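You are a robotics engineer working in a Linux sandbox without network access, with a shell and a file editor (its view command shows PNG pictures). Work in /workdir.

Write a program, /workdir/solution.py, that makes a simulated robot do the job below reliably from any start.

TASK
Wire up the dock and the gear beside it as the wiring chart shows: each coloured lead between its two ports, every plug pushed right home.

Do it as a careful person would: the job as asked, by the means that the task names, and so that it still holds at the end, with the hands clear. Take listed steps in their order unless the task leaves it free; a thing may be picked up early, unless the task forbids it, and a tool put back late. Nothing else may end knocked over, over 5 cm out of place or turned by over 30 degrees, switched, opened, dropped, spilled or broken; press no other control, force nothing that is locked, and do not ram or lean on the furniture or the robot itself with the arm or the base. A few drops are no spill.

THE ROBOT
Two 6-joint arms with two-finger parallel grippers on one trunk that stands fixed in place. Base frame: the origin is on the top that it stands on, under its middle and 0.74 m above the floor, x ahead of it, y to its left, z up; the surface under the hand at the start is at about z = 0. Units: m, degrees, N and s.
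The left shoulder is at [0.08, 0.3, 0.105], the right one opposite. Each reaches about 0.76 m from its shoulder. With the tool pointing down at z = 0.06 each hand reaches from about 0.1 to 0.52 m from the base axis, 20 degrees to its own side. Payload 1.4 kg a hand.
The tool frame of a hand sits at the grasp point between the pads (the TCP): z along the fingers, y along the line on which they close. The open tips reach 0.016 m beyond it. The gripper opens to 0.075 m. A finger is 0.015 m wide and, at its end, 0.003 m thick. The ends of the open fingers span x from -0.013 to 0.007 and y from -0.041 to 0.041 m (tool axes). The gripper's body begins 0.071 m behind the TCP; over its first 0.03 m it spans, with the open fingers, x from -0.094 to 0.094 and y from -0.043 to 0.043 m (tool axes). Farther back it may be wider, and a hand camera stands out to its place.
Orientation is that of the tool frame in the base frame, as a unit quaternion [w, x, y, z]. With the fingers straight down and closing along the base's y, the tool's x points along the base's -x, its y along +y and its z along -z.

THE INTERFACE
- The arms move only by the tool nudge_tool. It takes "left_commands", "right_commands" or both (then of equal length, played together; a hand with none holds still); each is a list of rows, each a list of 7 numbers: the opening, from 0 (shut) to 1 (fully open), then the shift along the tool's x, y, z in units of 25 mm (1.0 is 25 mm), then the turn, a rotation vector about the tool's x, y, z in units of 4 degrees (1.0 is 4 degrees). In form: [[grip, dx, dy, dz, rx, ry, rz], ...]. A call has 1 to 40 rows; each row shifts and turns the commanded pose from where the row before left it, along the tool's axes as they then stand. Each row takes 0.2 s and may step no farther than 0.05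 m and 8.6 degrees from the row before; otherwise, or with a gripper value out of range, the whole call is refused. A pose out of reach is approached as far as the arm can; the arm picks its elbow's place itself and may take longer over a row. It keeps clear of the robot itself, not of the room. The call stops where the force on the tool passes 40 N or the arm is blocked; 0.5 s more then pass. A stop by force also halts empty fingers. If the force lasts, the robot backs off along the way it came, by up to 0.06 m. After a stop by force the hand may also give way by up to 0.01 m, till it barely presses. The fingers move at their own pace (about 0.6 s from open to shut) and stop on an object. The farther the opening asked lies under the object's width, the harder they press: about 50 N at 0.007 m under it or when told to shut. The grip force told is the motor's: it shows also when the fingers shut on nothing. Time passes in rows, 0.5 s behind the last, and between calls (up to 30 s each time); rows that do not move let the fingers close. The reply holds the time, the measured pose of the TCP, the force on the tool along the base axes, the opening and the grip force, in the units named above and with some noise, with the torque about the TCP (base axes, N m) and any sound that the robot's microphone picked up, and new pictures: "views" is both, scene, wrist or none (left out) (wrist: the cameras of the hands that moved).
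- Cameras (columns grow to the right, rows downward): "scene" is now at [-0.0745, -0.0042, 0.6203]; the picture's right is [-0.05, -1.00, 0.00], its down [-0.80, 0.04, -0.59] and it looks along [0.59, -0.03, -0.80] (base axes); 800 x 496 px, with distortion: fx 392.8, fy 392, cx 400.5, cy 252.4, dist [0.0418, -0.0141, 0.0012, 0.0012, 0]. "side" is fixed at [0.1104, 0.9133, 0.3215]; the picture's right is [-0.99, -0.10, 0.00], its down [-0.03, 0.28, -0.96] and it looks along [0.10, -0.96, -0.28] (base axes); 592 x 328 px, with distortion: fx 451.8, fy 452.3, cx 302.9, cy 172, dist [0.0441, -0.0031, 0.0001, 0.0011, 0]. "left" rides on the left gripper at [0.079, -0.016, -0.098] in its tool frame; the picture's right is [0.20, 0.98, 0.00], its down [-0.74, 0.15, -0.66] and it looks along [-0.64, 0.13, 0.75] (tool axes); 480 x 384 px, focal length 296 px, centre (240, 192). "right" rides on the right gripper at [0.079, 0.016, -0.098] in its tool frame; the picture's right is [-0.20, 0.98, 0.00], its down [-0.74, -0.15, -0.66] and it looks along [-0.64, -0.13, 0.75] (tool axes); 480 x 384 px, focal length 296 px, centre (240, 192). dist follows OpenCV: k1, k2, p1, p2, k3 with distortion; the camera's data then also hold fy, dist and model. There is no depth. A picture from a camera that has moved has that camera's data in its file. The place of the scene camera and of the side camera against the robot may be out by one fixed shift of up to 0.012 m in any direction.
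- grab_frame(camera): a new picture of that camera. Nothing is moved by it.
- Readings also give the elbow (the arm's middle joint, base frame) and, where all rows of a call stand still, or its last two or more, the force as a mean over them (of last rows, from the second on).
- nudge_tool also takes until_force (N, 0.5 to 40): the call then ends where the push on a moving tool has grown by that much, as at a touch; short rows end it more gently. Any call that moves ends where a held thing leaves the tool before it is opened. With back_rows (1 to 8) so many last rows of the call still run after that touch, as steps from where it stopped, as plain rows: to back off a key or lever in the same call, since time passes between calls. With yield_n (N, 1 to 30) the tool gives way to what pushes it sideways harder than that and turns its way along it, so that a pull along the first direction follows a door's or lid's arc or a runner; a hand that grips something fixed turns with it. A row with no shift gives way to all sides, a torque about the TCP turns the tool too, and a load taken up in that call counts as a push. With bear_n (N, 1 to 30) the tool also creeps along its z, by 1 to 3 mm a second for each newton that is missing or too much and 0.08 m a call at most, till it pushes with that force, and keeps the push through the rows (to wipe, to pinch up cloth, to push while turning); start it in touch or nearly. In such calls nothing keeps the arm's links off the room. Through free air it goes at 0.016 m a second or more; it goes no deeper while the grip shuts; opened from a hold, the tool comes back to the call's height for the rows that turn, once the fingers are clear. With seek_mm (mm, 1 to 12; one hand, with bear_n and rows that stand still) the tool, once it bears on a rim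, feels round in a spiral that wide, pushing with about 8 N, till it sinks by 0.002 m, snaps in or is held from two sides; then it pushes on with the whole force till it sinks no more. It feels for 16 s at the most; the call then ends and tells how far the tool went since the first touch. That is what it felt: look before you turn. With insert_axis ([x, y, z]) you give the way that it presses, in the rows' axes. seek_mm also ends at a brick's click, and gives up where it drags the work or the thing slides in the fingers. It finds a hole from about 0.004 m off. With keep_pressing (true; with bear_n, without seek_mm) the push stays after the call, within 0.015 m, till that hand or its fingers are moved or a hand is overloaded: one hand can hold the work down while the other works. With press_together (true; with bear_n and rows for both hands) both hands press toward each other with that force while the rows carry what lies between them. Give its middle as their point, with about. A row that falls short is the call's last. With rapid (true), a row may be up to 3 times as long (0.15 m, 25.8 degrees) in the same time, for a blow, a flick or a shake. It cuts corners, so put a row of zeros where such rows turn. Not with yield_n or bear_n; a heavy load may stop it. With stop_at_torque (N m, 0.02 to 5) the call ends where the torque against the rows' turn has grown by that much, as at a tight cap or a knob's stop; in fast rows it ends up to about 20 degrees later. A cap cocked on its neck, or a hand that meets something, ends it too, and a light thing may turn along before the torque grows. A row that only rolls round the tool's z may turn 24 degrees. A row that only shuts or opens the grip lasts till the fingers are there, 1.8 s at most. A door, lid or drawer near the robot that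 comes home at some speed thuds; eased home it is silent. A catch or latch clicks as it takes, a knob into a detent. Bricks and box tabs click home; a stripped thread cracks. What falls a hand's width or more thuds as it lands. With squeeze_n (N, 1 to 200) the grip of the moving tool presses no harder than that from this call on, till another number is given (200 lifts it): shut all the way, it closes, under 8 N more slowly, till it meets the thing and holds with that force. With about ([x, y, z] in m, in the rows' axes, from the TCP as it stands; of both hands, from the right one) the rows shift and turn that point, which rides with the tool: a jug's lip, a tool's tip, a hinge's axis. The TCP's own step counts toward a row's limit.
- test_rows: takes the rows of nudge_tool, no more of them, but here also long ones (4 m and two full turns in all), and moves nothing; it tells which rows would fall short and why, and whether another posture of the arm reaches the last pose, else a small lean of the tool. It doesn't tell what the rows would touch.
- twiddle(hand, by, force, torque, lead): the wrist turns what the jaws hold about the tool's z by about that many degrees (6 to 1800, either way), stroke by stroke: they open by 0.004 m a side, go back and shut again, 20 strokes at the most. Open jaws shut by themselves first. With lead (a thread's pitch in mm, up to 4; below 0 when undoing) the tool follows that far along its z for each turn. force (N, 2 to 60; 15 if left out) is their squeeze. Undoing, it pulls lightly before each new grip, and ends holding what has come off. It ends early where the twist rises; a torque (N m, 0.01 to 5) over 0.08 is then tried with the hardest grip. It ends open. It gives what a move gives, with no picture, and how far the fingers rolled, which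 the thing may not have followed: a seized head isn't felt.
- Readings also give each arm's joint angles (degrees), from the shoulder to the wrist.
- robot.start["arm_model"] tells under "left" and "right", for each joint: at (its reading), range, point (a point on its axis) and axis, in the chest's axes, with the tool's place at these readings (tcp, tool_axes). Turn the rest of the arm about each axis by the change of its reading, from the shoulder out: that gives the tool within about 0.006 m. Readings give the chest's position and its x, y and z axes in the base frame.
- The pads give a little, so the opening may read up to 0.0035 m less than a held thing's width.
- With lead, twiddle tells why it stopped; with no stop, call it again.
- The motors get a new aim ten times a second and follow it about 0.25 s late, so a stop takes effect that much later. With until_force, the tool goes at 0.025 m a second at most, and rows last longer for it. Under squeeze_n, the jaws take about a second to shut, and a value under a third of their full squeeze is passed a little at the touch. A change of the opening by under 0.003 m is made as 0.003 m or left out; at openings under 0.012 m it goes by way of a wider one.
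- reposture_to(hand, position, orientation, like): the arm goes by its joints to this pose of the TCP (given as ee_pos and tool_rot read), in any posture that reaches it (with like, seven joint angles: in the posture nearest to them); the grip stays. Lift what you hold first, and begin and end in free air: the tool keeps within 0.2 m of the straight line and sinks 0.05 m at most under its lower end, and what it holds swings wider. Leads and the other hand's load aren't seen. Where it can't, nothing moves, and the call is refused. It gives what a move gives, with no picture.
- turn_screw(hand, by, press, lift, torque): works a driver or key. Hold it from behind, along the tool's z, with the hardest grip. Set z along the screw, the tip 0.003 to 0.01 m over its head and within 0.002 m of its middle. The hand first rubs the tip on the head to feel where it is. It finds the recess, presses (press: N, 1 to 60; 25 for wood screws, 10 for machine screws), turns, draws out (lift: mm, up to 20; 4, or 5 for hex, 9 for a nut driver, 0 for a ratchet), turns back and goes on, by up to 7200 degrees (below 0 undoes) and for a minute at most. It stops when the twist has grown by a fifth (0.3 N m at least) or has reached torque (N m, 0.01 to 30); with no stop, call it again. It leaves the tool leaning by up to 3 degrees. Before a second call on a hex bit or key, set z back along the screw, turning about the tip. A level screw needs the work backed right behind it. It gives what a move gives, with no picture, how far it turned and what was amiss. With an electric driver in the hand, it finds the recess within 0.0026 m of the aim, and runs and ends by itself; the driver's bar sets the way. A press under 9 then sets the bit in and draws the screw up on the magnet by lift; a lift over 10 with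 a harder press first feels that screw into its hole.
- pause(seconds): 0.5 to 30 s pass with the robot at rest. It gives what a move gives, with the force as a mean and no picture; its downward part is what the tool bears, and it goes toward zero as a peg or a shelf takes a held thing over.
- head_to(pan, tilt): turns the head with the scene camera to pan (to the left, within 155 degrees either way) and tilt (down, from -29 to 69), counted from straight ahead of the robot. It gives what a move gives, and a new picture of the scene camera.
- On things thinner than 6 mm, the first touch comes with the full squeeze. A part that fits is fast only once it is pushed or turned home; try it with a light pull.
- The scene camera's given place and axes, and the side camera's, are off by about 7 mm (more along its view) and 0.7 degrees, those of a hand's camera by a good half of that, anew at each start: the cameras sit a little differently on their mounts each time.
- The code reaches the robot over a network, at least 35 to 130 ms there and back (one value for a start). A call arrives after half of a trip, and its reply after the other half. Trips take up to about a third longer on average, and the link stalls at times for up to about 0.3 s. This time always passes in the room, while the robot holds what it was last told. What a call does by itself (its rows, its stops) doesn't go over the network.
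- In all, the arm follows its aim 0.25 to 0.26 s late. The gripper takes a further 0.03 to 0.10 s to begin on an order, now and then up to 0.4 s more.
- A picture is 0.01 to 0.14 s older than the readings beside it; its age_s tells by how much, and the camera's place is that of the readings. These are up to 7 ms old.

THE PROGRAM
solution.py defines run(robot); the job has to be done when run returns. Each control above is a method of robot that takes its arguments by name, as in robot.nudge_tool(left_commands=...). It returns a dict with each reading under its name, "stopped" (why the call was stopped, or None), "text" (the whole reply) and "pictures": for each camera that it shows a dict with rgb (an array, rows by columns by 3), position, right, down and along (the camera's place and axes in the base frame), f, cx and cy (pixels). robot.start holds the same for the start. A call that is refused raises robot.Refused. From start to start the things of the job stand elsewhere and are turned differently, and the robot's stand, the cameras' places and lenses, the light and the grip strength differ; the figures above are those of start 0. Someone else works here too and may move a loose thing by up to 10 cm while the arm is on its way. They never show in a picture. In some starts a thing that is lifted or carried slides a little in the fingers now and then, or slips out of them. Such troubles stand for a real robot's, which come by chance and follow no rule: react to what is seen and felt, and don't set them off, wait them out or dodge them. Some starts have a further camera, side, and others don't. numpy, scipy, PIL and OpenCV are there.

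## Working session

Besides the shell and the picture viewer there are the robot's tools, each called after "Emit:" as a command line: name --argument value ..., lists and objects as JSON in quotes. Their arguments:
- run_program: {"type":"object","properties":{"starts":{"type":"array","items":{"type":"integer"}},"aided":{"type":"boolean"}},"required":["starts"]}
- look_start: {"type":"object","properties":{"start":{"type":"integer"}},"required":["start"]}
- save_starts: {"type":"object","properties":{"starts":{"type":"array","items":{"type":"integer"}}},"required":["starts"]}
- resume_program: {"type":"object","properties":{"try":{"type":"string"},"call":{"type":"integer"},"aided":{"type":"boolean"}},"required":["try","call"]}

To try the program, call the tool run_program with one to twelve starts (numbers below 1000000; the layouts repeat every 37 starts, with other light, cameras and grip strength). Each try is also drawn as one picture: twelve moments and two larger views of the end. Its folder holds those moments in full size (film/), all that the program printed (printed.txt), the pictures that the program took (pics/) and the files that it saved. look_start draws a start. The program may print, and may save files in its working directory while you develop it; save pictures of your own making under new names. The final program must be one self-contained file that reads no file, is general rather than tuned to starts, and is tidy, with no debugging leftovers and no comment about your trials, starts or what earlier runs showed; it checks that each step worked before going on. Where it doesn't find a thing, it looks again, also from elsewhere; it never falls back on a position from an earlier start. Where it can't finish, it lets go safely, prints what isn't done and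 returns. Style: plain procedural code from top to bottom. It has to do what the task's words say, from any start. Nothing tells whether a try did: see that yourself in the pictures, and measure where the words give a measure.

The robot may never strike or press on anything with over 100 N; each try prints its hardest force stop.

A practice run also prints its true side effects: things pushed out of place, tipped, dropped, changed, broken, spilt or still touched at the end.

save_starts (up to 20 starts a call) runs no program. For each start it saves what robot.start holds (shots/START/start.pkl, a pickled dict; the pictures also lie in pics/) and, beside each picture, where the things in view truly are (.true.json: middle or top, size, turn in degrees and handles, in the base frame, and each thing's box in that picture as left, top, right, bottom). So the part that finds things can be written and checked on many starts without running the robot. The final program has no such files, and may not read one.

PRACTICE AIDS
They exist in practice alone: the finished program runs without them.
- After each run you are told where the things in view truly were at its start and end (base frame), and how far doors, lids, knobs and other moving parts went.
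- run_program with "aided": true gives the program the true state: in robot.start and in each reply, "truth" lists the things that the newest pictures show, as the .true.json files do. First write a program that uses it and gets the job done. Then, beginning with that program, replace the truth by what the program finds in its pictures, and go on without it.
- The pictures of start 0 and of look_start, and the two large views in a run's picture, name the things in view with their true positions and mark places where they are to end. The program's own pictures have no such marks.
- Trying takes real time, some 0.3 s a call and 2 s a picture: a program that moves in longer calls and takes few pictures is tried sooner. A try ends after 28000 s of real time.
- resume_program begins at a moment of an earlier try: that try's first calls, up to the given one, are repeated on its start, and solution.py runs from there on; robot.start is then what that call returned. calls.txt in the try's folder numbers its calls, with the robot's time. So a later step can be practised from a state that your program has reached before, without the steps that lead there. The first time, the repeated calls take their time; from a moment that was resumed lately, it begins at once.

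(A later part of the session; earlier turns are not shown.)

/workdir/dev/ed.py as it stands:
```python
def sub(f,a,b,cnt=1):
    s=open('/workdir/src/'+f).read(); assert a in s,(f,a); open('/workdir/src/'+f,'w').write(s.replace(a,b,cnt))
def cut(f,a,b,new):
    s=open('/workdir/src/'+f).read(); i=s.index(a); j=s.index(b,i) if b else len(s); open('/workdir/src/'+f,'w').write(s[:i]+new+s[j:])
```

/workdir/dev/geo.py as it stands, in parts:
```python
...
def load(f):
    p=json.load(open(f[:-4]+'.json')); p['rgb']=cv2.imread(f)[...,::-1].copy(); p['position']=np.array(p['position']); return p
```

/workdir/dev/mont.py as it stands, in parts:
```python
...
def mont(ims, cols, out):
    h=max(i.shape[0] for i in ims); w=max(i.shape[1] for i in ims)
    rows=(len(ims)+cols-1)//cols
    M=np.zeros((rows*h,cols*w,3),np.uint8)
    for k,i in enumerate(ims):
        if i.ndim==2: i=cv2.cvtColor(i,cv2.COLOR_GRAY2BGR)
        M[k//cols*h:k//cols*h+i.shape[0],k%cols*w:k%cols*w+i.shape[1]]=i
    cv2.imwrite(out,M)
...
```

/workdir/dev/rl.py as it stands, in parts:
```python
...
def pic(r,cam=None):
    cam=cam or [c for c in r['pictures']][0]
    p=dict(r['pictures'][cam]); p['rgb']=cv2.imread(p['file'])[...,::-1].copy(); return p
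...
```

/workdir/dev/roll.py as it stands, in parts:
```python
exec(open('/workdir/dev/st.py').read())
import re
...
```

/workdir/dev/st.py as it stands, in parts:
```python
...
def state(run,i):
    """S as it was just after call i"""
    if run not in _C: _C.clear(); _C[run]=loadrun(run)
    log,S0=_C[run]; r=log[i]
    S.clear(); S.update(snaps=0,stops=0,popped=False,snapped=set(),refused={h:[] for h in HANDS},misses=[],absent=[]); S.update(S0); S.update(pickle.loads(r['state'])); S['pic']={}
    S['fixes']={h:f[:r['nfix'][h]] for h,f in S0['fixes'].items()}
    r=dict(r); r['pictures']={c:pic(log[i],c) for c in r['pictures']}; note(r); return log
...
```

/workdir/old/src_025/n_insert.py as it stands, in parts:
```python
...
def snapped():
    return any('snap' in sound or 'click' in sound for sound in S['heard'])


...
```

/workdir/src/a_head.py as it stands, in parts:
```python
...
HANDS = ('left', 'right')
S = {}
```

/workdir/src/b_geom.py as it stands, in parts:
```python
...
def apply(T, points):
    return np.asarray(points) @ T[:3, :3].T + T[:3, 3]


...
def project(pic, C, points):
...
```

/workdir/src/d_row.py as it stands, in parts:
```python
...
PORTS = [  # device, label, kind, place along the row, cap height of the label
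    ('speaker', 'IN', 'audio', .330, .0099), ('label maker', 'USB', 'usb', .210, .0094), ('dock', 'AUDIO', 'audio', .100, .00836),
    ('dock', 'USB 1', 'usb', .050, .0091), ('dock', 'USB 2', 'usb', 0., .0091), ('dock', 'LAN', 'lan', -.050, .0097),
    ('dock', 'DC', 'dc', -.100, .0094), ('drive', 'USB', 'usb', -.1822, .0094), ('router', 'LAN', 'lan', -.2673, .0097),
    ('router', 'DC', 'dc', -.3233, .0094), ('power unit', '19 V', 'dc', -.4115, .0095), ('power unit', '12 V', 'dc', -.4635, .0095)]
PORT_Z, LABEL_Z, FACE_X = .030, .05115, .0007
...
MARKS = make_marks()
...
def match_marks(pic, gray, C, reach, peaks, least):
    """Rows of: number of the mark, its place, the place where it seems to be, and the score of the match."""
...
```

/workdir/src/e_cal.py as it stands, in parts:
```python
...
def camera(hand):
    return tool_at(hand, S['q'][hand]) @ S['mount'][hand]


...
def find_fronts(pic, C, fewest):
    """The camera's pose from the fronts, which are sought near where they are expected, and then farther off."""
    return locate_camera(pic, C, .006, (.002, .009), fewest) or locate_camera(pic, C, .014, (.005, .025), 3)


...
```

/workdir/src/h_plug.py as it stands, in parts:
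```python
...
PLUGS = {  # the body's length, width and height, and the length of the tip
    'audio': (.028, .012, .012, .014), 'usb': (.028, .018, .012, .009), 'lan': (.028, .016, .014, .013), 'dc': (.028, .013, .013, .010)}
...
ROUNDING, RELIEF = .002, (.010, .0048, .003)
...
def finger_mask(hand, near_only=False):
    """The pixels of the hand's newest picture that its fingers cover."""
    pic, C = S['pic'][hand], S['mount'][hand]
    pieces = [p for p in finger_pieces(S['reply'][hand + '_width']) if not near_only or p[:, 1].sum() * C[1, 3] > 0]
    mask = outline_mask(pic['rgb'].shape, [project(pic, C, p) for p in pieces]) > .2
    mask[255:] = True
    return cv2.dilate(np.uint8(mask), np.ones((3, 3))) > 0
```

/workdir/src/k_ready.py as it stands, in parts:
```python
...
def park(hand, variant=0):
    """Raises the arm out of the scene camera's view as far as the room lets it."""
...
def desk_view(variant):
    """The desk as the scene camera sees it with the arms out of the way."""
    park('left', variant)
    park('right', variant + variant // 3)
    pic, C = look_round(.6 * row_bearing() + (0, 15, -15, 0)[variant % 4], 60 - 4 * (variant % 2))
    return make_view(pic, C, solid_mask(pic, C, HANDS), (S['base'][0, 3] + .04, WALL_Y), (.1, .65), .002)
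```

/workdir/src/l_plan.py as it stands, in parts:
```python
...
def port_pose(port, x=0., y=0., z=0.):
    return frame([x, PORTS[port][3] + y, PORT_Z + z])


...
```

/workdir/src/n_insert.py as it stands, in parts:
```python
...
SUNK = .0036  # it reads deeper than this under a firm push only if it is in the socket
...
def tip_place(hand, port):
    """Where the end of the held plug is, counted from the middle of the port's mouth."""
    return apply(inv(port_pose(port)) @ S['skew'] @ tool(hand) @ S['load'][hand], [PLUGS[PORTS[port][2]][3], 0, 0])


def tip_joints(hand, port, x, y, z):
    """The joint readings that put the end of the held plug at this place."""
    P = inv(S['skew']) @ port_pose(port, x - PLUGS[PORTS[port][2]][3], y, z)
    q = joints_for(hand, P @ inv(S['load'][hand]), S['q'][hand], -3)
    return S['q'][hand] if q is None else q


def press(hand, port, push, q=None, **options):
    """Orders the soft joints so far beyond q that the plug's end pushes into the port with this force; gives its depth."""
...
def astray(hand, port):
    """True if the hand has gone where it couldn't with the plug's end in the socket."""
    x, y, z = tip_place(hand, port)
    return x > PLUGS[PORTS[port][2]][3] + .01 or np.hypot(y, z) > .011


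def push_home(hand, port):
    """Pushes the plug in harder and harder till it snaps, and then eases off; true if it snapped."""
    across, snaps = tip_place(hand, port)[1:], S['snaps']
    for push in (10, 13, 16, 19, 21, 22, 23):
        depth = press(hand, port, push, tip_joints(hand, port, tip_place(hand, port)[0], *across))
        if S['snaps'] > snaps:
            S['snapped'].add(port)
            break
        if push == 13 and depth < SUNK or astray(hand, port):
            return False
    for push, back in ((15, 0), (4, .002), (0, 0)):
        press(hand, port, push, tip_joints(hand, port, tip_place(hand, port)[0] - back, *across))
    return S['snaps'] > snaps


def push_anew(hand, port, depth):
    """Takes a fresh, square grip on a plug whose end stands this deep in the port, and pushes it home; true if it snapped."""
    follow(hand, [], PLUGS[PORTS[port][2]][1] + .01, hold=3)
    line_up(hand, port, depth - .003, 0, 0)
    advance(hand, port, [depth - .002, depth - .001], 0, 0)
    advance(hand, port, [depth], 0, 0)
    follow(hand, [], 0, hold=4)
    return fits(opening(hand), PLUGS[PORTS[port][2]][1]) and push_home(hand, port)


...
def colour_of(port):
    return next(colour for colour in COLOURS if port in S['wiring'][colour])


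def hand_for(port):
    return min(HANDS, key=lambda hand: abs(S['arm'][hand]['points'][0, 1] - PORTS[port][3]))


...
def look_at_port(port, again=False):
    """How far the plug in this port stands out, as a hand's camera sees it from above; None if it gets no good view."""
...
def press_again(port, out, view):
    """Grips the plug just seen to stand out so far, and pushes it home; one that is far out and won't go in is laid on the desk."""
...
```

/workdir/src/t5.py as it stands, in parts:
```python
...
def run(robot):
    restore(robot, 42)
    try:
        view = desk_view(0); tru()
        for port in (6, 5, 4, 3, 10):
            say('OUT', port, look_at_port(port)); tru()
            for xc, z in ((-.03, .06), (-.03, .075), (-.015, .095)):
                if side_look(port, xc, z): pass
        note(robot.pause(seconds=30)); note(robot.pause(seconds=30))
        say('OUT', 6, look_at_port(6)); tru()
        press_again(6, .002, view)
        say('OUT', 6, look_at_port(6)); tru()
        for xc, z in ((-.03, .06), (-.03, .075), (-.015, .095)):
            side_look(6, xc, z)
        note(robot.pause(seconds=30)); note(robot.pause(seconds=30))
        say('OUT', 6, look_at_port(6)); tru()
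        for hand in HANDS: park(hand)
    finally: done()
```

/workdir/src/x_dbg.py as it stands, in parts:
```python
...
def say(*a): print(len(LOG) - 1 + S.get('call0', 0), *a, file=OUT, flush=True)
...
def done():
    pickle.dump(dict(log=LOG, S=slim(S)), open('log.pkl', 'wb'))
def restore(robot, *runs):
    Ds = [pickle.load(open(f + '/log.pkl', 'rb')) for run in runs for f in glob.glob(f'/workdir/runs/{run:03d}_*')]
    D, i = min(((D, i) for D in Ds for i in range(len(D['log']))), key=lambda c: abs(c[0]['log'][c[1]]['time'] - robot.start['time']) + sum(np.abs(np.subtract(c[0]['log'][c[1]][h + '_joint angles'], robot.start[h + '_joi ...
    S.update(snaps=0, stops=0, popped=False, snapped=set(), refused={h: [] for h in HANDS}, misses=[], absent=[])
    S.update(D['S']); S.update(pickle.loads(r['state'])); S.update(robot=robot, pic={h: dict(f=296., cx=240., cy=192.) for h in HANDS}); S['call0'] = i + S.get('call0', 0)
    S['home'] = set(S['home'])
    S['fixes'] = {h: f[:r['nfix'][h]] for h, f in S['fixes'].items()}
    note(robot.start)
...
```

```bash
cd /workdir; cat > dev/q2.py <<'EOF'
import re,glob,numpy as np
tip={'green':14,'blue':9,'red':9,'yellow':13,'black':10,'purple':10}
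rows=[]
for f in sorted(glob.glob('/workdir/runs/04[0-2]_*/dbg.txt')+glob.glob('/workdir/runs/039_*/dbg.txt')):
    L=open(f).read().split('\n')
    for a,b in zip(L,L[1:]):
        if ' push True' in a and 'plug_in' in b:
            w=b.split(); v=np.array([[float(x) for x in m.split()] for m in re.findall(r'\[([^\]]*)\]',a)])
            rows.append((f.split('/')[-2],w[2],int(w[4]),len(v)-3,*(v[-4:,0]-tip[w[3]]).round(1)))
A=np.array([r[2:] for r in rows],float)
print(len(A)); print(np.percentile(A[:,1:],[0,2,10,50,90,100],axis=0).round(1))
for r in sorted(rows,key=lambda r:r[-1])[:10]: print(r[:4],np.array(r[4:]))
for p in range(12): print(p,np.median(A[A[:,0]==p,1:],0).round(1))
EOF
python3 dev/q2.py; cat dev/rl.py; cat src/e_cal.py
```

```text
177
[[ 2.   0.1  1.6 -1.5 -2.9]
 [ 3.   1.4  1.9 -0.8 -2.3]
 [ 3.   2.1  2.5 -0.4 -1.5]
 [ 4.   3.4  3.2  0.5 -0.6]
 [ 5.   4.3  4.1  1.2  0.1]
 [ 7.   6.9  6.1  1.9  0.9]]
('042_start11', 'right', 6, 3) [ 1.7  1.9 -1.5 -2.9]
('039_start30', 'right', 11, 3) [ 2.   2.5 -1.2 -2.7]
('039_start26', 'right', 11, 3) [ 3.   3.6 -0.5 -2.4]
('039_start21', 'right', 6, 3) [ 1.6  1.8 -1.3 -2.3]
('042_start12', 'right', 11, 3) [ 2.4  3.1 -0.6 -2.3]
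('042_start30', 'right', 11, 3) [ 2.2  2.6 -0.9 -2.3]
('042_start34', 'right', 4, 4) [ 4.1  3.5 -0.5 -2.2]
('042_start30', 'right', 1, 4) [ 4.5  4.3  0.1 -2.1]
('042_start20', 'right', 6, 3) [ 1.6  2.  -0.6 -2. ]
('042_start12', 'right', 1, 3) [ 1.9  2.8 -0.2 -1.9]
0 [ 5.   3.4  3.   0.5 -0.4]
1 [ 4.   3.4  3.4  0.8 -0.4]
2 [ 4.   3.8  3.7  0.5 -0.5]
3 [ 4.   3.4  3.6  0.7 -0.7]
4 [ 4.   3.5  3.3  0.4 -0.7]
5 [ 3.   3.6  3.8  0.9 -0.4]
6 [ 4.   2.7  2.6 -0.2 -1.2]
7 [ 4.   3.1  3.2  0.6 -0.3]
8 [ 4.   4.   3.2  0.5 -0.3]
9 [ 4.   2.7  2.5 -0.1 -1.1]
10 [ 4.   3.   2.7  0.3 -1. ]
11 [ 4.   3.4  3.2  0.3 -0.7]
import glob,pickle,cv2,numpy as np,sys,os
sys.path.insert(0,'/workdir/dev')
from mont import *
def rundir(n):
    n=str(n)
    return f"/workdir/runs/{int(n.split('_')[0]):03d}_start{n.split('_')[1]}" if '_' in n else sorted(glob.glob(f'/workdir/runs/{int(n):03d}_*'))[0]
def loadrun(n):
    d=rundir(n); D=pickle.load(open(d+'/log.pkl','rb')); log=D['log']
    for cam in ('left','right','scene','side'):
        fs=sorted(glob.glob(f'{d}/pics/*_{cam}.png'),key=lambda f:int(os.path.basename(f).split('_')[0])); rs=[r for r in log if cam in r['pictures']]
        for r,f in zip(rs[::-1],fs[::-1]): r['pictures'][cam]['file']=f
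    log=[dict(pictures={})]*D['S'].get('call0',0)+log
    return log,D['S']
def pic(r,cam=None):
    cam=cam or [c for c in r['pictures']][0]
    p=dict(r['pictures'][cam]); p['rgb']=cv2.imread(p['file'])[...,::-1].copy(); return p
def up(p): return np.ascontiguousarray(p['rgb'][...,::-1] if 'dist' in p else p['rgb'][::-1,::-1,::-1])
def lib():
    return ''.join(open(f).read() for f in sorted(glob.glob('/workdir/src/[a-w]_*.py')))
if __name__=='__main__':
    # run cols scale [crop=x0,y0,x1,y1] idx...
    log,_=loadrun(sys.argv[1]); cols=int(sys.argv[2]); sc=float(sys.argv[3]); a=sys.argv[4:]; crop=None
    if a[0].startswith('crop='): crop=list(map(int,a[0][5:].split(','))); a=a[1:]
    idx=[]
    for t in a: idx+=list(range(int(t.split('-')[0]),int(t.split('-')[-1])+1))
    ims=[]
    for i in idx:
        if i>=len(log): continue
        for c in log[i]['pictures']:
            im=up(pic(log[i],c))
            if crop and c in('left','right'): im=im[crop[1]:crop[3],crop[0]:crop[2]]
            k=sc*.6 if c=='scene' and len(idx)>4 and any(cc!='scene' for j in idx if j<len(log) for cc in log[j]['pictures']) else sc
            ims.append(lab(cv2.resize(im,None,fx=k,fy=k,interpolation=cv2.INTER_CUBIC if k>1 else cv2.INTER_AREA),f'{i} {c[0]}'))
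    mont(ims,cols,'/workdir/v/a.png'); print(len(ims))


# ---------------------------------------------------------------- calibration of the hands
# Each hand has these errors: its base (6), its joints (6), its gripper's place (3) and its camera's mount (6).

CAL_SPREAD = np.r_[.02, .02, .004, .01, .012, .04, .02, .02, .02, .04, .04, .05, [.003] * 6, [.007] * 3]


def use_calibration(hand, cal):
    told, W = S['told'][hand], moved(S['base'], cal[:6])
    S['cal'][hand], S['mount'][hand] = cal, S['told mount'][hand] @ moved(np.eye(4), cal[15:])
    S['arm'][hand] = dict(at=told['at'] - cal[6:12], range=told['range'], axes=told['axes'] @ W[:3, :3].T,
                          points=apply(W, told['points']), tool=W @ told['tool'] @ frame(cal[12:15]))


def camera(hand):
    return tool_at(hand, S['q'][hand]) @ S['mount'][hand]


def point_slopes(hand, q, place):
    """The pose of a frame that rides on the tool, and how it changes with the errors."""
    T, axes, points = forward(S['arm'][hand], q)
    P, J = T @ place, np.zeros((6, len(CAL_SPREAD)))
    J[:3, :3], J[:3, 12:15] = np.eye(3), T[:3, :3]
    J[:, 3:6] = jacobian(np.eye(3), np.tile(S['base'][:3, 3] + S['cal'][hand][:3], (3, 1)), P[:3, 3])
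    J[:, 6:12] = jacobian(axes, points, P[:3, 3])
    return P, J


def calibrate(hand):
    """Fits the hand's errors to all its sightings of the fronts and of its fingertips, and to its touches of the desk."""
    for _ in range(3):
        cal, terms = S['cal'][hand], []
        for q, seen, info in S['fixes'][hand]:
            C, J = point_slopes(hand, q, S['mount'][hand])
            J[:3, 15:18] = J[3:, 18:] = C[:3, :3]
            miss = gap(C, seen)
            terms.append((J, miss, info / max(1, miss @ info @ miss / 20)))
        for q, tip, height in S['touches'][hand]:
            P, J = point_slopes(hand, q, frame(tip))
            terms.append((J[2:3], [height - P[2, 3]], np.eye(1) / .0004 ** 2))
        if hand in S['tips']:
            pic, tips, seen = S['tips'][hand]
            shown = np.array([project(pic, S['mount'][hand] @ moved(np.eye(4), d), tips).ravel() for d in np.eye(7, 6) * 1e-5])
            terms.append((np.c_[np.zeros((4, 15)), (shown[:6] - shown[6]).T / 1e-5], seen.ravel() - shown[6], np.eye(4) / .4 ** 2))
        H = np.diag(CAL_SPREAD ** -2.) + sum(J.T @ info @ J for J, _, info in terms)
        g = -cal / CAL_SPREAD ** 2 + sum(J.T @ info @ miss for J, miss, info in terms)
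        use_calibration(hand, cal + np.linalg.solve(H, g))


def find_fronts(pic, C, fewest):
    """The camera's pose from the fronts, which are sought near where they are expected, and then farther off."""
    return locate_camera(pic, C, .006, (.002, .009), fewest) or locate_camera(pic, C, .014, (.005, .025), 3)


def sight_row(hand, roughly_known=False):
    """Finds the fronts in the hand's newest picture, and adds that sighting to the calibration."""
    pic, C = S['pic'][hand], camera(hand)
    if roughly_known:
        fix = locate_camera(pic, C, .025, (.012, .06), 5) or locate_camera(pic, C, .048, (.02, .08), 7)
    else:
        fix = find_fronts(pic, C, 3)
    if fix:
        slack = np.diag(np.repeat([.0007, .004], 3) ** 2)
        S['fixes'][hand].append((S['q'][hand], fix['C'], np.linalg.inv(np.linalg.inv(fix['info'] + 1e-3 * np.eye(6)) + slack)))
        calibrate(hand)
    return fix
```

```bash
cd /workdir; cat > dev/seatset.py <<'EOF'
exec(open('/workdir/dev/st.py').read())
data=[]
for d in sorted(glob.glob('/workdir/runs/04[0-3]_*')+glob.glob('/workdir/runs/039_*')):
    run=os.path.basename(d).replace('_start','_').lstrip('0')
    try: L=open(d+'/dbg.txt').read().split('\n'); state(run,-1)
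    except Exception as e: print(run,e); continue
    for l in L:
        w=l.split()
        if len(w)<4 or w[1]!='look_at_port' or 'None' in l: continue
        i=int(w[0]); port=int(w[2]); log=state(run,i)
        if not log[i]['pictures']: continue
        h=[c for c in log[i]['pictures']][0]; p=S['pic'][h]
        fix=find_fronts(p,camera(h),3)
        if not fix: continue
        data.append(dict(run=run,i=i,port=port,old=float(w[w.index('->')+1]),pic={k:v for k,v in p.items() if k!='maps'},C=fix['C'],n=len(fix['marks']),marks=fix['marks'],info=fix['info'],fingers=np.packbits(finger_mask(h))))
pickle.dump((data,S['wiring']),open('/workdir/dev/seatset.pkl','wb')); print(len(data))
EOF
python3 dev/seatset.py
cat > dev/q3.py <<'EOF'
exec(open('/workdir/dev/st.py').read())
data,S['wiring']=pickle.load(open('/workdir/dev/seatset.pkl','rb'))
ims=[]
runs=sys.argv[1:]
for run in runs:
  for port in range(12):
    e=[d for d in data if d['run']==run and d['port']==port and np.isfinite(d['old'])]
    if not e: ims.append(np.zeros((248,112,3),np.uint8)); continue
    d=e[-1]; size=PLUGS[PORTS[port][2]]
    xs,ys=np.arange(.012,-.05,-.00025),np.arange(.014,-.014,-.00025)
    pts=np.dstack([*np.meshgrid(xs,ys,indexing='ij'),np.full((len(xs),len(ys)),size[2]/2)])
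    px=np.float32(project(d['pic'],d['C'],apply(port_pose(port),pts)).reshape(len(xs),len(ys),2))
    im=cv2.remap(d['pic']['rgb'],px,None,cv2.INTER_CUBIC)[...,::-1]; im=np.uint8(255*(im/255.)**.75)
    im[48,:12]=im[48+112,:12]=(0,255,255); ims.append(np.ascontiguousarray(im))
mont(ims,12,'/workdir/v/a.png')
EOF
rm -f v/a.png; python3 dev/q3.py 42_11 42_20 42_7 42_34 42_6
```

```text
40_9 [Errno 2] No such file or directory: '/workdir/runs/040_start9/log.pkl'
484
```

View /workdir/v/a.png

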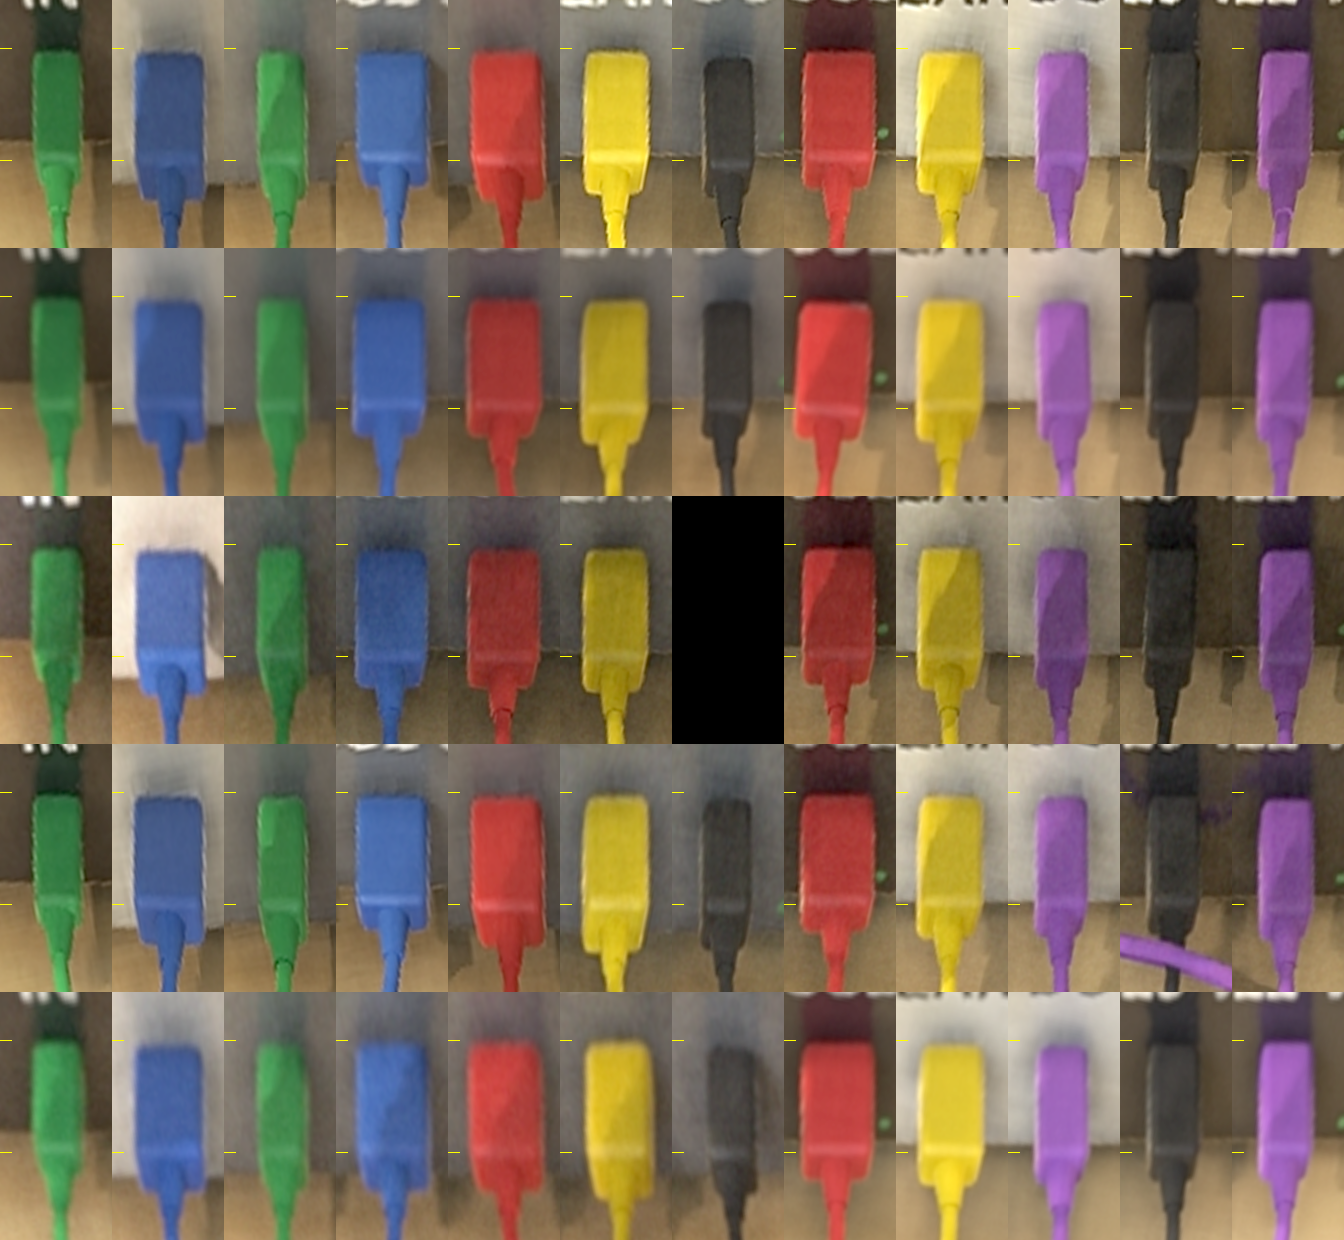

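```bash
cd /workdir; cat > dev/q4.py <<'EOF'
exec(open('/workdir/dev/st.py').read())
data,S['wiring']=pickle.load(open('/workdir/dev/seatset.pkl','rb'))
def front_gap(pic, C, port):
    _, width, height, _ = PLUGS[PORTS[port][2]]
    xs, ys = np.arange(.006, -.026, -.0001), np.linspace(-1, 1, 9) * (width / 2 - .003)
    ray = port_pose(port, 0, 0, height / 2)[:3, 3] - C[:3, 3]
    up = np.array([ray[2], 0, -ray[0]]) / np.hypot(ray[0], ray[2]) * -ROUNDING * [1, 1, -1] * [1,1,1]
    edge = np.array([-ROUNDING, 0, height / 2 - ROUNDING]) + np.array([-ray[2], 0, ray[0]]) / np.hypot(ray[0], ray[2]) * ROUNDING
    pixels = project(pic, C, apply(port_pose(port), edge + np.array([(x, y, 0) for x in xs for y in ys])))
    strip = cv2.remap(np.sqrt(np.float32(pic['rgb'])), np.float32(pixels).reshape(len(xs), -1, 2), None, cv2.INTER_CUBIC).mean(1)
    line = cv2.GaussianBlur(strip, (1, 0), 0, sigmaY=4)
    step = np.linalg.norm(line[10:] - line[:-10], axis=1)[:200]
    plain = np.array([np.linalg.norm(line[n + 20:n + 110] - line[n + 60:n + 110].mean(0), axis=1).max() for n in range(200)])
    n = np.argmax(step - .5*plain)
    lo=max(n-5,0); n=lo+np.argmax(step[lo:n+6])
    return -xs[n + 5], step[n]
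R=[]
for d in data:
    if np.isfinite(d['old']):
        g,s=front_gap(d['pic'],d['C'],d['port']); R.append((d['run'],d['i'],d['port'],g*1000,d['old']*1000,s,d['n']))
for p in range(12):
    v=np.array([r[3] for r in R if r[2]==p]); print(p,len(v),np.percentile(v,[0,5,25,50,75,95,100]).round(1), 'step',np.min([r[5] for r in R if r[2]==p]).round(1))
for r in R:
    if abs(r[3]-.3)>.55 or r[4]>1.5: print(r[:3],np.round(r[3:],1))
EOF
python3 dev/q4.py
```

```text
0 38 [-0.7 -0.7 -0.4 -0.1 -0.1  0.   0.3] step 2.0
1 38 [-0.4 -0.3 -0.3 -0.2 -0.1  0.2  0.3] step 0.9
2 39 [-0.9 -0.6 -0.3 -0.2  0.1  0.6  0.9] step 0.7
3 41 [-0.5 -0.5 -0.1  0.2  0.4  0.6  0.9] step 1.0
4 39 [-0.8 -0.5 -0.4 -0.3 -0.1  0.2  4.6] step 1.2
5 36 [-0.8 -0.5 -0.4 -0.2  0.   1.7  6.1] step 2.1
6 41 [-0.2 -0.1  0.   0.3  0.8  1.2  4.2] step 0.3
7 38 [-0.7 -0.7 -0.7 -0.4 -0.   0.4  0.5] step 2.6
8 40 [-0.8 -0.5  0.   0.2  0.4  0.5  1. ] step 1.6
9 40 [-0.6 -0.4 -0.2  0.1  0.2 11.  11.6] step 0.9
10 32 [-0.6 -0.3  0.1  0.3  0.6  1.7  3.3] step 1.2
11 30 [-1.2 -1.2 -0.9 -0.3  0.   0.4  0.6] step 2.4
('39_21', 760, 6) [ 1.2 -0.8  1.6  9. ]
('39_21', 763, 9) [-0.3 -0.3  2.1  5. ]
('39_21', 764, 11) [-0.6  0.   5.3  6. ]
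('39_21', 1256, 0) [-0.4 -1.2  3.2  5. ]
('39_21', 1264, 6) [2.  0.3 1.8 9. ]
('39_21', 1268, 10) [-0.5 -1.4  1.2  7. ]
('39_21', 1269, 11) [-0.4  0.4  5.8  6. ]
('39_26', 558, 0) [-0.4 -1.   5.5  6. ]
('39_26', 567, 7) [-0.7 -0.9  2.9  5. ]
('39_26', 570, 11) [-1.1  0.8  2.4  5. ]
('39_26', 621, 7) [-0.7 -0.8  2.9  5. ]
('39_26', 624, 11) [-1.2  1.   2.4  5. ]
('39_26', 775, 7) [-0.7 -0.7  2.6  5. ]
('39_26', 779, 11) [-1.2  0.8  2.4  5. ]
('39_26', 878, 7) [-0.7 -0.8  2.8  5. ]
('39_26', 882, 11) [-1.1  0.5  2.4  5. ]
('39_26', 984, 7) [-0.7 -0.8  2.9  5. ]
('39_26', 988, 11) [-1.1  0.8  2.4  5. ]
('39_26', 1073, 1) [-0.3 -0.8  2.9  8. ]
('39_26', 1081, 7) [-0.7 -0.8  2.8  5. ]
('39_26', 1085, 11) [-1.   0.5  2.4  5. ]
('39_26', 1191, 7) [-0.6 -0.8  2.6  5. ]
('39_26', 1195, 11) [-1.1  0.9  2.4  5. ]
('39_26', 1275, 7) [-0.7 -0.9  2.7  5. ]
('39_26', 1279, 11) [-1.2  0.9  2.4  5. ]
('39_30', 572, 2) [-0.6 -0.3  1.7  9. ]
('39_30', 575, 3) [-0.5 -0.1  2.2 10. ]
('39_30', 576, 4) [-0.5 -0.2  3.4 14. ]
('39_30', 580, 8) [-0.5  0.2  3.2 10. ]
('39_30', 678, 0) [-0.3 -0.7  5.7  5. ]
('39_30', 683, 3) [-0.4 -0.2  1.9 11. ]
('39_30', 684, 4) [-0.3 -0.3  3.9 13. ]
('39_30', 687, 7) [0.1 6.4 4.3 5. ]
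('39_30', 711, 8) [-0.4  0.1  2.7 10. ]
('39_30', 719, 2) [-0.7 -0.4  1.8 10. ]
('39_30', 723, 4) [-0.3 -0.3  3.5 13. ]
('39_30', 727, 8) [-0.7  0.   3.  10. ]
('39_30', 814, 2) [-0.6 -0.4  1.7 10. ]
('39_30', 817, 3) [ 0.9 -0.1  1.5 13. ]
('39_34', 665, 2) [-0.4 -1.   1.5 10. ]
('39_34', 667, 4) [-0.4 -0.1  1.5  9. ]
('39_34', 670, 5) [-0.5  0.6  2.7 14. ]
('39_34', 672, 7) [-0.7 -0.9  3.2  7. ]
('39_34', 739, 1) [-0.3 -1.2  2.5  7. ]
('39_34', 740, 2) [-0.3 -0.9  1.3 10. ]
('39_34', 742, 4) [-0.4 -0.1  1.5 10. ]
('39_34', 745, 5) [-0.4  0.7  2.4 15. ]
('39_34', 746, 6) [0.9 0.  1.3 9. ]
('39_34', 747, 7) [-0.7 -0.7  3.   6. ]
('39_34', 811, 1) [-0.3 -1.3  2.7  8. ]
('39_34', 812, 2) [-0.4 -0.7  1.9 12. ]
('39_34', 814, 4) [-0.4 -0.1  1.8 11. ]
('39_34', 817, 5) [-0.5  0.5  2.7 15. ]
('39_34', 819, 7) [-0.6 -0.6  3.3  6. ]
('39_34', 883, 1) [-0.3 -1.4  2.6  7. ]
('39_34', 884, 2) [-0.3 -1.2  0.9 10. ]
('39_34', 886, 4) [-0.3 -0.1  1.6 10. ]
('39_34', 889, 5) [-0.4  0.5  2.5 14. ]
('39_34', 891, 7) [-0.7 -0.7  3.3  6. ]
('39_34', 973, 1) [-0.3 -1.4  2.8  9. ]
('39_34', 974, 2) [-0.4 -0.9  1.7 12. ]
('39_34', 976, 4) [-0.3 -0.1  1.6 10. ]
('39_34', 979, 5) [-0.4  0.8  2.6 13. ]
('39_34', 981, 7) [-0.7 -0.9  3.2  6. ]
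('39_34', 1054, 1) [-0.3 -1.4  2.6  7. ]
('39_34', 1055, 2) [-0.4 -0.9  1.6 11. ]
('39_34', 1057, 4) [-0.4 -0.   1.6 10. ]
('39_34', 1060, 5) [-0.6  0.6  2.9 15. ]
('39_34', 1061, 6) [0.9 0.3 1.5 9. ]
('39_34', 1062, 7) [-0.7 -0.6  3.3  6. ]
('39_34', 1136, 1) [-0.3 -1.3  2.7  7. ]
('39_34', 1137, 2) [-0.5 -0.8  1.5 10. ]
('39_34', 1139, 4) [-0.4 -0.   1.6 10. ]
('39_34', 1142, 5) [-0.5  0.5  2.6 13. ]
('39_34', 1144, 7) [-0.6 -0.7  3.4  6. ]
('39_34', 1208, 2) [-0.3 -0.9  1.  11. ]
('39_34', 1210, 4) [-0.3 -0.1  1.7 10. ]
('39_34', 1213, 5) [-0.4  0.8  2.7 13. ]
('39_34', 1215, 7) [-0.6 -0.8  3.2  6. ]
('39_34', 1291, 1) [-0.3 -1.2  2.8  8. ]
('39_34', 1292, 2) [-0.3 -1.4  1.2 10. ]
('39_34', 1294, 4) [-0.4 -0.1  1.6 10. ]
('39_34', 1297, 5) [-0.4  0.7  2.6 14. ]
('39_34', 1298, 6) [0.9 0.2 1.5 9. ]
('39_34', 1299, 7) [-0.6 -0.8  3.1  6. ]
('39_34', 1370, 2) [-0.4 -0.9  1.6 10. ]
('39_34', 1372, 4) [-0.3 -0.1  1.6 10. ]
('39_34', 1375, 5) [-0.4  0.6  2.7 14. ]
('39_34', 1376, 6) [1.  0.  1.2 9. ]
('39_34', 1377, 7) [-0.6 -0.6  3.4  6. ]
('42_11', 458, 0) [-0.4 -0.7  3.1  5. ]
('42_11', 459, 1) [-0.4 -1.5  2.4  9. ]
('42_11', 462, 4) [-0.4 -0.1  1.5 10. ]
('42_11', 466, 6) [1.1 0.6 2.  9. ]
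('42_11', 467, 7) [-0.3 -0.1  4.2  6. ]
('42_11', 469, 9) [-0.4 -0.4  1.6  5. ]
('42_11', 471, 11) [-0.4 -0.8  5.5  3. ]
('42_12', 598, 0) [-0.6 -1.   2.2  5. ]
('42_12', 605, 5) [ 6.1  6.2  3.6 11. ]
('42_12', 606, 5) [ 5.9  5.9  4.5 11. ]
('42_12', 631, 7) [-0.3 -0.3  3.5  8. ]
('42_12', 633, 9) [11.   0.   0.9  5. ]
('42_12', 635, 11) [-0.7  0.2  3.8  4. ]
('42_12', 638, 0) [-0.6 -1.1  2.   5. ]
('42_12', 642, 2) [ 0.9  0.7  0.9 15. ]
('42_12', 647, 7) [-0.3 -0.3  3.4  8. ]
('42_12', 649, 9) [11.  -0.   1.3  5. ]
('42_12', 650, 10) [ 3.3 -0.9  1.6  8. ]
('42_12', 651, 11) [-0.7  0.1  3.8  4. ]
('42_12', 739, 0) [-0.5 -1.   2.1  5. ]
('42_12', 746, 5) [-0.5 -0.7  2.6 12. ]
('42_12', 748, 7) [-0.4 -0.4  3.3  7. ]
('42_12', 750, 9) [11.6 -0.   1.   5. ]
('42_12', 751, 10) [ 2.8 -0.9  1.5  8. ]
('42_12', 752, 11) [-0.7  0.1  3.6  4. ]
('42_17', 616, 0) [-0.7 -1.5  2.   5. ]
('42_17', 620, 4) [-0.8 -0.2  1.2 10. ]
('42_17', 623, 5) [-0.3  0.3  4.3 13. ]
('42_17', 624, 6) [ 4.2 -1.   0.3  9. ]
('42_17', 625, 7) [-0.4 -0.2  4.7  6. ]
('42_17', 627, 9) [-0.6 -0.9  1.2  5. ]
('42_17', 629, 11) [-0.3 -1.   5.9  3. ]
('42_20', 716, 0) [-0.7 -1.5  2.3  5. ]
('42_20', 722, 4) [ 4.6  4.6  1.3 13. ]
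('42_20', 746, 0) [-0.6 -1.4  2.2  5. ]
('42_20', 748, 2) [-0.3 -1.   0.8 10. ]
('42_20', 800, 0) [-0.7 -1.3  2.2  5. ]
('42_20', 802, 2) [-0.3 -0.8  0.8  9. ]
('42_20', 806, 4) [-0.4  0.2  1.4 14. ]
('42_30', 499, 2) [-0.9 -0.6  2.   9. ]
('42_30', 502, 3) [-0.5 -0.6  2.1 11. ]
('42_30', 503, 4) [-0.5 -0.5  4.1 11. ]
('42_30', 507, 8) [-0.8 -0.2  2.8 11. ]
('42_34', 529, 0) [-0.4 -0.8  3.8  5. ]
('42_34', 536, 5) [-0.4  0.8  2.6 13. ]
('42_34', 538, 7) [-0.4 -0.1  3.2  6. ]
('42_34', 540, 9) [-0.3 -0.2  1.5  5. ]
('42_35', 481, 0) [-0.5 -0.   5.4  5. ]
('42_35', 482, 1) [-0.3 -1.   2.5  9. ]
('42_35', 485, 4) [-0.4  0.3  1.9 10. ]
('42_35', 487, 6) [-0.1  2.7  1.5  8. ]
('42_35', 493, 10) [-0.6 -3.1  1.7  6. ]
('42_6', 466, 0) [-0.7 -1.   2.6  5. ]
('42_6', 469, 3) [-0.5 -1.8  1.  14. ]
('42_6', 470, 4) [-0.5  0.   1.2 10. ]
('42_6', 471, 5) [-0.8 -0.4  2.3 15. ]
('42_6', 475, 7) [-0.5 -0.1  2.6  5. ]
('42_6', 479, 11) [-0.7 -0.7  3.9  4. ]
('42_7', 715, 2) [-0.3 -0.7  1.  10. ]
('42_7', 723, 8) [ 1.  -0.8  1.7  9. ]
('42_7', 806, 2) [-0.3 -0.6  1.1  9. ]
('42_7', 815, 9) [-0.4 -0.6  1.4  5. ]
('42_7', 954, 2) [-0.3 -0.5  1.  11. ]
('43_11', 475, 6) [ 1.2 -0.3  1.7  8. ]
('43_11', 477, 5) [-0.3  0.5  4.1 13. ]
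('43_11', 480, 4) [-0.5 -0.2  1.5 11. ]
('43_11', 488, 6) [1.  1.8 1.4 9. ]
```

```bash
cd /workdir; cat > dev/q4.py <<'EOF'
exec(open('/workdir/dev/st.py').read())
data,S['wiring']=pickle.load(open('/workdir/dev/seatset.pkl','rb'))
def front_gap(pic, C, port):
    _, width, height, _ = PLUGS[PORTS[port][2]]
    xs, ys = np.arange(.006, -.026, -.0001), np.linspace(-1, 1, 9) * (width / 2 - .003)
    ray = port_pose(port, 0, 0, height / 2)[:3, 3] - C[:3, 3]
    edge = np.array([-ROUNDING, 0, height / 2 - ROUNDING]) + np.array([-ray[2], 0, ray[0]]) / np.hypot(ray[0], ray[2]) * ROUNDING
    pixels = project(pic, C, apply(port_pose(port), edge + np.array([(x, y, 0) for x in xs for y in ys])))
    strip = cv2.remap(np.float32(pic['rgb']), np.float32(pixels).reshape(len(xs), -1, 2), None, cv2.INTER_CUBIC).mean(1)
    line = cv2.GaussianBlur(strip, (1, 0), 0, sigmaY=4)
    step = np.linalg.norm(line[10:] - line[:-10], axis=1)[:200]
    plain = np.array([np.linalg.norm(line[n + 20:n + 110] - line[n + 60:n + 110].mean(0), axis=1).max() for n in range(200)])
    n = np.argmax(step - .5*plain)
    lo=max(n-5,0); n=lo+np.argmax(step[lo:n+6])
    return -xs[n + 5], step[n],ray
R=[];seen=set()
for d in data:
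    if np.isfinite(d['old']) and ((d['run'],d['port']) not in seen or d['run'][:2]!='39'):
        seen.add((d['run'],d['port']))
        g,s,ray=front_gap(d['pic'],d['C'],d['port'])
        f=match_marks(d['pic'],cv2.cvtColor(d['pic']['rgb'],cv2.COLOR_RGB2GRAY).astype(np.float32),d['C'],.002,1,.7)
        own=[x[6]-x[3] for x in f if MARKS[int(x[0])][2]==d['port'] and x[3]!=PORT_Z]
        R.append((d['run'],d['i'],d['port'],g*1000,d['old']*1000,s,np.mean(own)*1000 if own else np.nan,np.degrees(np.arctan2(ray[0],-ray[2])),np.linalg.norm(ray)*1000,np.degrees(np.arctan2(ray[1],ray[0]))))
pickle.dump(R,open('/tmp/R.pkl','wb'))
runs=sorted({r[0] for r in R})
for k in (3,6):
  for run in runs:
    print(run.ljust(6),*['%5.1f'%([r[k] for r in R if r[0]==run and r[2]==p] or [np.nan])[-1] for p in range(12)])
  print()
print(*[r[7:] for r in R if r[0]=='42_6'][:3])
EOF
python3 dev/q4.py
```

```text
39_21   -0.3  -0.2   0.0   0.7   0.2  -0.1   1.2   0.0   0.1  -0.3  -0.5  -0.6
39_26   -0.3  -0.1   0.3   0.4  -0.1   0.0   0.1  -0.6   0.2   0.1   nan  -0.8
39_30   -0.1  -0.3   0.7   1.0   0.7   nan  -0.2   0.1  -0.6  -0.2   0.2  -0.1
39_34    0.0  -0.3  -0.4   0.3  -0.2  -0.4   0.7  -0.6   0.0   0.2   0.7   nan
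42_11   -0.4  -0.4  -0.1   0.4  -0.3  -0.2   1.1  -0.3  -0.1  -0.4   0.0  -0.3
42_12   -0.4   0.2   0.7   0.3  -0.1  -0.4  -0.1  -0.3   0.1  11.6   2.8  -0.5
42_15   -0.2  -0.2   0.2   0.5   0.0   0.1  -0.1   0.2   0.3  -0.2   0.8   0.3
42_17   -0.5   0.0  -0.2  -0.1  -0.6  -0.3   4.2  -0.3  -0.1  -0.7   0.1  -0.3
42_20   -0.5  -0.3  -0.2   0.0  -0.2   0.1  -0.1   0.6   0.0   0.3   0.2   0.1
42_30    0.1  -0.3  -0.9   0.9  -0.5   0.2  -0.2   0.0   0.4  -0.2   0.4   0.0
42_34   -0.3  -0.3   0.1   0.3   0.1  -0.3   0.3  -0.3   0.0  -0.3   0.0   0.7
42_35   -0.5  -0.3  -0.2   0.3   0.0   0.3   0.0   0.5  -0.2   0.1  -0.7   0.2
42_6    -0.5  -0.1   0.1  -0.3  -0.3  -0.6   0.2  -0.3   0.2   1.3   0.2  -0.5
42_7     0.3   0.1  -0.2   0.7   0.3   0.2   nan  -0.1  -0.1  -0.3   0.4   0.5
43_11    nan   nan   nan   0.4  -0.3  -0.3  -0.1   nan   nan   nan   0.1   nan

39_21    0.0   0.0   0.0  -0.0  -0.0   0.0   0.0  -0.0   0.1  -0.0   0.0   0.0
39_26   -0.0  -0.0   0.0   0.0   0.0   0.0   0.0   0.0   0.1  -0.0   nan   0.0
39_30    0.0   0.0   0.0  -0.0   0.0   nan   0.0   0.0   0.1  -0.0   0.0   0.0
39_34    0.0   0.0   0.0  -0.0  -0.0   0.0   0.0  -0.0   0.1  -0.0  -0.1   nan
42_11    0.0   0.1   0.0   0.0  -0.0   0.0   0.0  -0.0   0.1   0.0   0.0  -0.0
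42_12    0.0   0.0   0.0  -0.0  -0.0   0.0   0.0  -0.1   0.1  -0.0   0.1   0.0
42_15    0.0   0.0   0.0   0.0  -0.1  -0.0  -0.0  -0.0   0.1  -0.0  -0.0   0.0
42_17    0.0   0.0  -0.0  -0.0  -0.0   0.0   0.0  -0.0   0.1  -0.0   0.0  -0.0
42_20    0.0   0.0   0.0   0.0   0.0   0.1   0.0  -0.1   0.1  -0.0  -0.0   0.0
42_30    0.0   0.0   0.0  -0.0   0.0   0.1  -0.0   0.0   0.1  -0.0   0.0   0.0
42_34    0.0   0.0  -0.0   0.0   0.0   0.0   0.0  -0.0   0.1  -0.0  -0.0  -0.0
42_35    0.0  -0.0  -0.0   0.0  -0.0  -0.0  -0.1  -0.0   0.0   0.1  -0.0  -0.0
42_6     0.0   0.0  -0.0  -0.0  -0.0   0.0  -0.0   0.0   0.1  -0.0  -0.0   0.0
42_7     0.0  -0.0   0.0   0.0  -0.0   0.0   nan  -0.0   0.0  -0.0  -0.0   0.0
43_11    nan   nan   nan  -0.0  -0.0   0.1   0.1   nan   nan   nan   0.0   nan

(np.float64(41.46882174358915), np.float64(228.4000720667362), np.float64(9.041348213086437)) (np.float64(52.956325363364044), np.float64(215.03604044250787), np.float64(6.4393933431512655)) (np.float64(52.460041862019764), np.float64(214.67820192879472), np.float64(5.97286818296419))
```

```bash
cd /workdir; cp -r src old/src_042; python3 - <<'EOF'
exec(open('/workdir/dev/ed.py').read())
cut('n_insert.py','def push_home(hand, port):','def push_anew(','''def push_home(hand, port):
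    """Pushes the plug in harder and harder till it snaps, gives it a last firm push, and eases off; true if it snapped."""
    across, snaps = tip_place(hand, port)[1:], S['snaps']
    for push in (10, 13, 16, 19, 21, 22):
        depth = press(hand, port, push, tip_joints(hand, port, tip_place(hand, port)[0], *across))
        if S['snaps'] > snaps:
            break
        if push == 13 and depth < SUNK or astray(hand, port):
            return False
    for push, back in ((23, 0), (15, 0), (4, .002), (1, 0)):
        press(hand, port, push, tip_joints(hand, port, tip_place(hand, port)[0] - back, *across))
    return S['snaps'] > snaps


''')
EOF
cat >> src/x_dbg.py <<'EOF'
def front_gap0(pic, C, port):
    _, width, height, _ = PLUGS[PORTS[port][2]]
    xs, ys = np.arange(.006, -.026, -.0001), np.linspace(-1, 1, 9) * (width / 2 - .003)
    ray = port_pose(port, 0, 0, height / 2)[:3, 3] - C[:3, 3]
    edge = np.array([-ROUNDING, 0, height / 2 - ROUNDING]) + np.array([-ray[2], 0, ray[0]]) / np.hypot(ray[0], ray[2]) * ROUNDING
    pixels = project(pic, C, apply(port_pose(port), edge + np.array([(x, y, 0) for x in xs for y in ys])))
    strip = cv2.remap(np.float32(pic['rgb']), np.float32(pixels).reshape(len(xs), -1, 2), None, cv2.INTER_CUBIC).mean(1)
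    line = cv2.GaussianBlur(strip, (1, 0), 0, sigmaY=4)
    step = np.linalg.norm(line[10:] - line[:-10], axis=1)[:200]
    plain = np.array([np.linalg.norm(line[n + 20:n + 110] - line[n + 60:n + 110].mean(0), axis=1).max() for n in range(200)])
    n = np.argmax(step - .5*plain)
    lo=max(n-5,0); n=lo+np.argmax(step[lo:n+6])
    return -xs[n + 5]
EOF
cat > src/t5.py <<'EOF'
def gapof(port, again):
    o = look_at_port(port, again); h = hand_for(port)
    return '%5.1f/%5.1f' % (front_gap0(S['pic'][h], S['skew'] @ camera(h), port) * 1000, np.nan if o is None else o * 1000)
def tru(port):
    t = [(np.abs(apply(S['base'], t['centre'])[1] - PORTS[port][3]), t['centre'][0], t['yaw'], t['tilt']) for t in S['reply'].get('truth', []) if t['name'] == colour_of(port) + ' plug']
    return t and min(t)[0] < .02 and min(t)[1:]
def run(robot):
    restore(robot, 42)
    try:
        view = desk_view(0)
        for port in range(12):
            a, b, t = gapof(port, False), gapof(port, True), tru(port)
            press_again(port, .001, view)
            c, d = gapof(port, False), gapof(port, True)
            say('RES', port, a, b, t, ' => ', c, d, tru(port))
        for hand in HANDS: park(hand)
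    finally: done()
EOF
./mk t5.py; tail -1 runs/042_start30/calls.txt; tail -1 runs/042_start34/calls.txt;  tail -1 runs/042_start15/calls.txt
```

```text
553 770.9 s reposture_to
544 757.1 s reposture_to
532 733.3 s reposture_to
```

Emit:
resume_program --try "runs/042_start30" --call 553 --aided true

```text
start 30: the program ran to its end; ended at 1142 s after 293 calls; force stops 0; side effects: none; picture: runs/044_start30/film.png
truly, at the start (base frame, m): green lead middle [0.36, 0.164, 0.003]; green plug middle [0.396, 0.309, 0.006], turned -24.0 degrees; green plug middle [0.44, 0.281, 0.006], turned -24.0 degrees; blue lead middle [0.109, -0.011, 0.003]; blue plug middle [0.111, 0.136, 0.006], turned -11.0 degrees; blue plug middle [0.161, 0.119, 0.006], turned -11.0 degrees; red lead middle [0.395, -0.153, 0.003]; red plug middle [0.332, -0.021, 0.006], turned 16.0 degrees; red plug middle [0.384, -0.015, 0.006], turned 16.0 degrees; yellow lead middle [0.308, -0.2, 0.003]; yellow plug middle [0.224, -0.077, 0.007], turned 24.0 degrees; yellow plug middle [0.275, -0.063, 0.007], turned 24.0 degrees; black lead middle [0.219, -0.369, 0.003]; black plug middle [0.197, -0.224, 0.007], turned -1.0 degrees; black plug middle [0.249, -0.233, 0.007], turned -1.0 degrees; purple lead middle [0.338, -0.513, 0.003]
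truly, at the end (base frame, m): green lead middle [0.349, 0.133, 0.012]; green plug middle [0.458, 0.015, 0.03], turned -90.0 degrees; green plug middle [0.458, 0.245, 0.03], turned -90.0 degrees; blue lead middle [0.32, 0.039, 0.012]; blue plug middle [0.455, 0.125, 0.03], turned -90.0 degrees; blue plug middle [0.456, -0.035, 0.03], turned -90.0 degrees; red lead middle [0.391, -0.2, 0.013]; red plug middle [0.456, -0.085, 0.03], turned -90.0 degrees; red plug middle [0.456, -0.267, 0.03], turned -90.0 degrees; yellow lead middle [0.332, -0.261, 0.014]; yellow plug middle [0.457, -0.135, 0.03], turned -90.0 degrees; yellow plug middle [0.458, -0.352, 0.03], turned -90.0 degrees; black lead middle [0.34, -0.343, 0.013]; black plug middle [0.456, -0.185, 0.03], turned -90.0 degrees; black plug middle [0.456, -0.496, 0.03], turned -91.0 degrees; purple lead middle [0.319, -0.486, 0.011]
```

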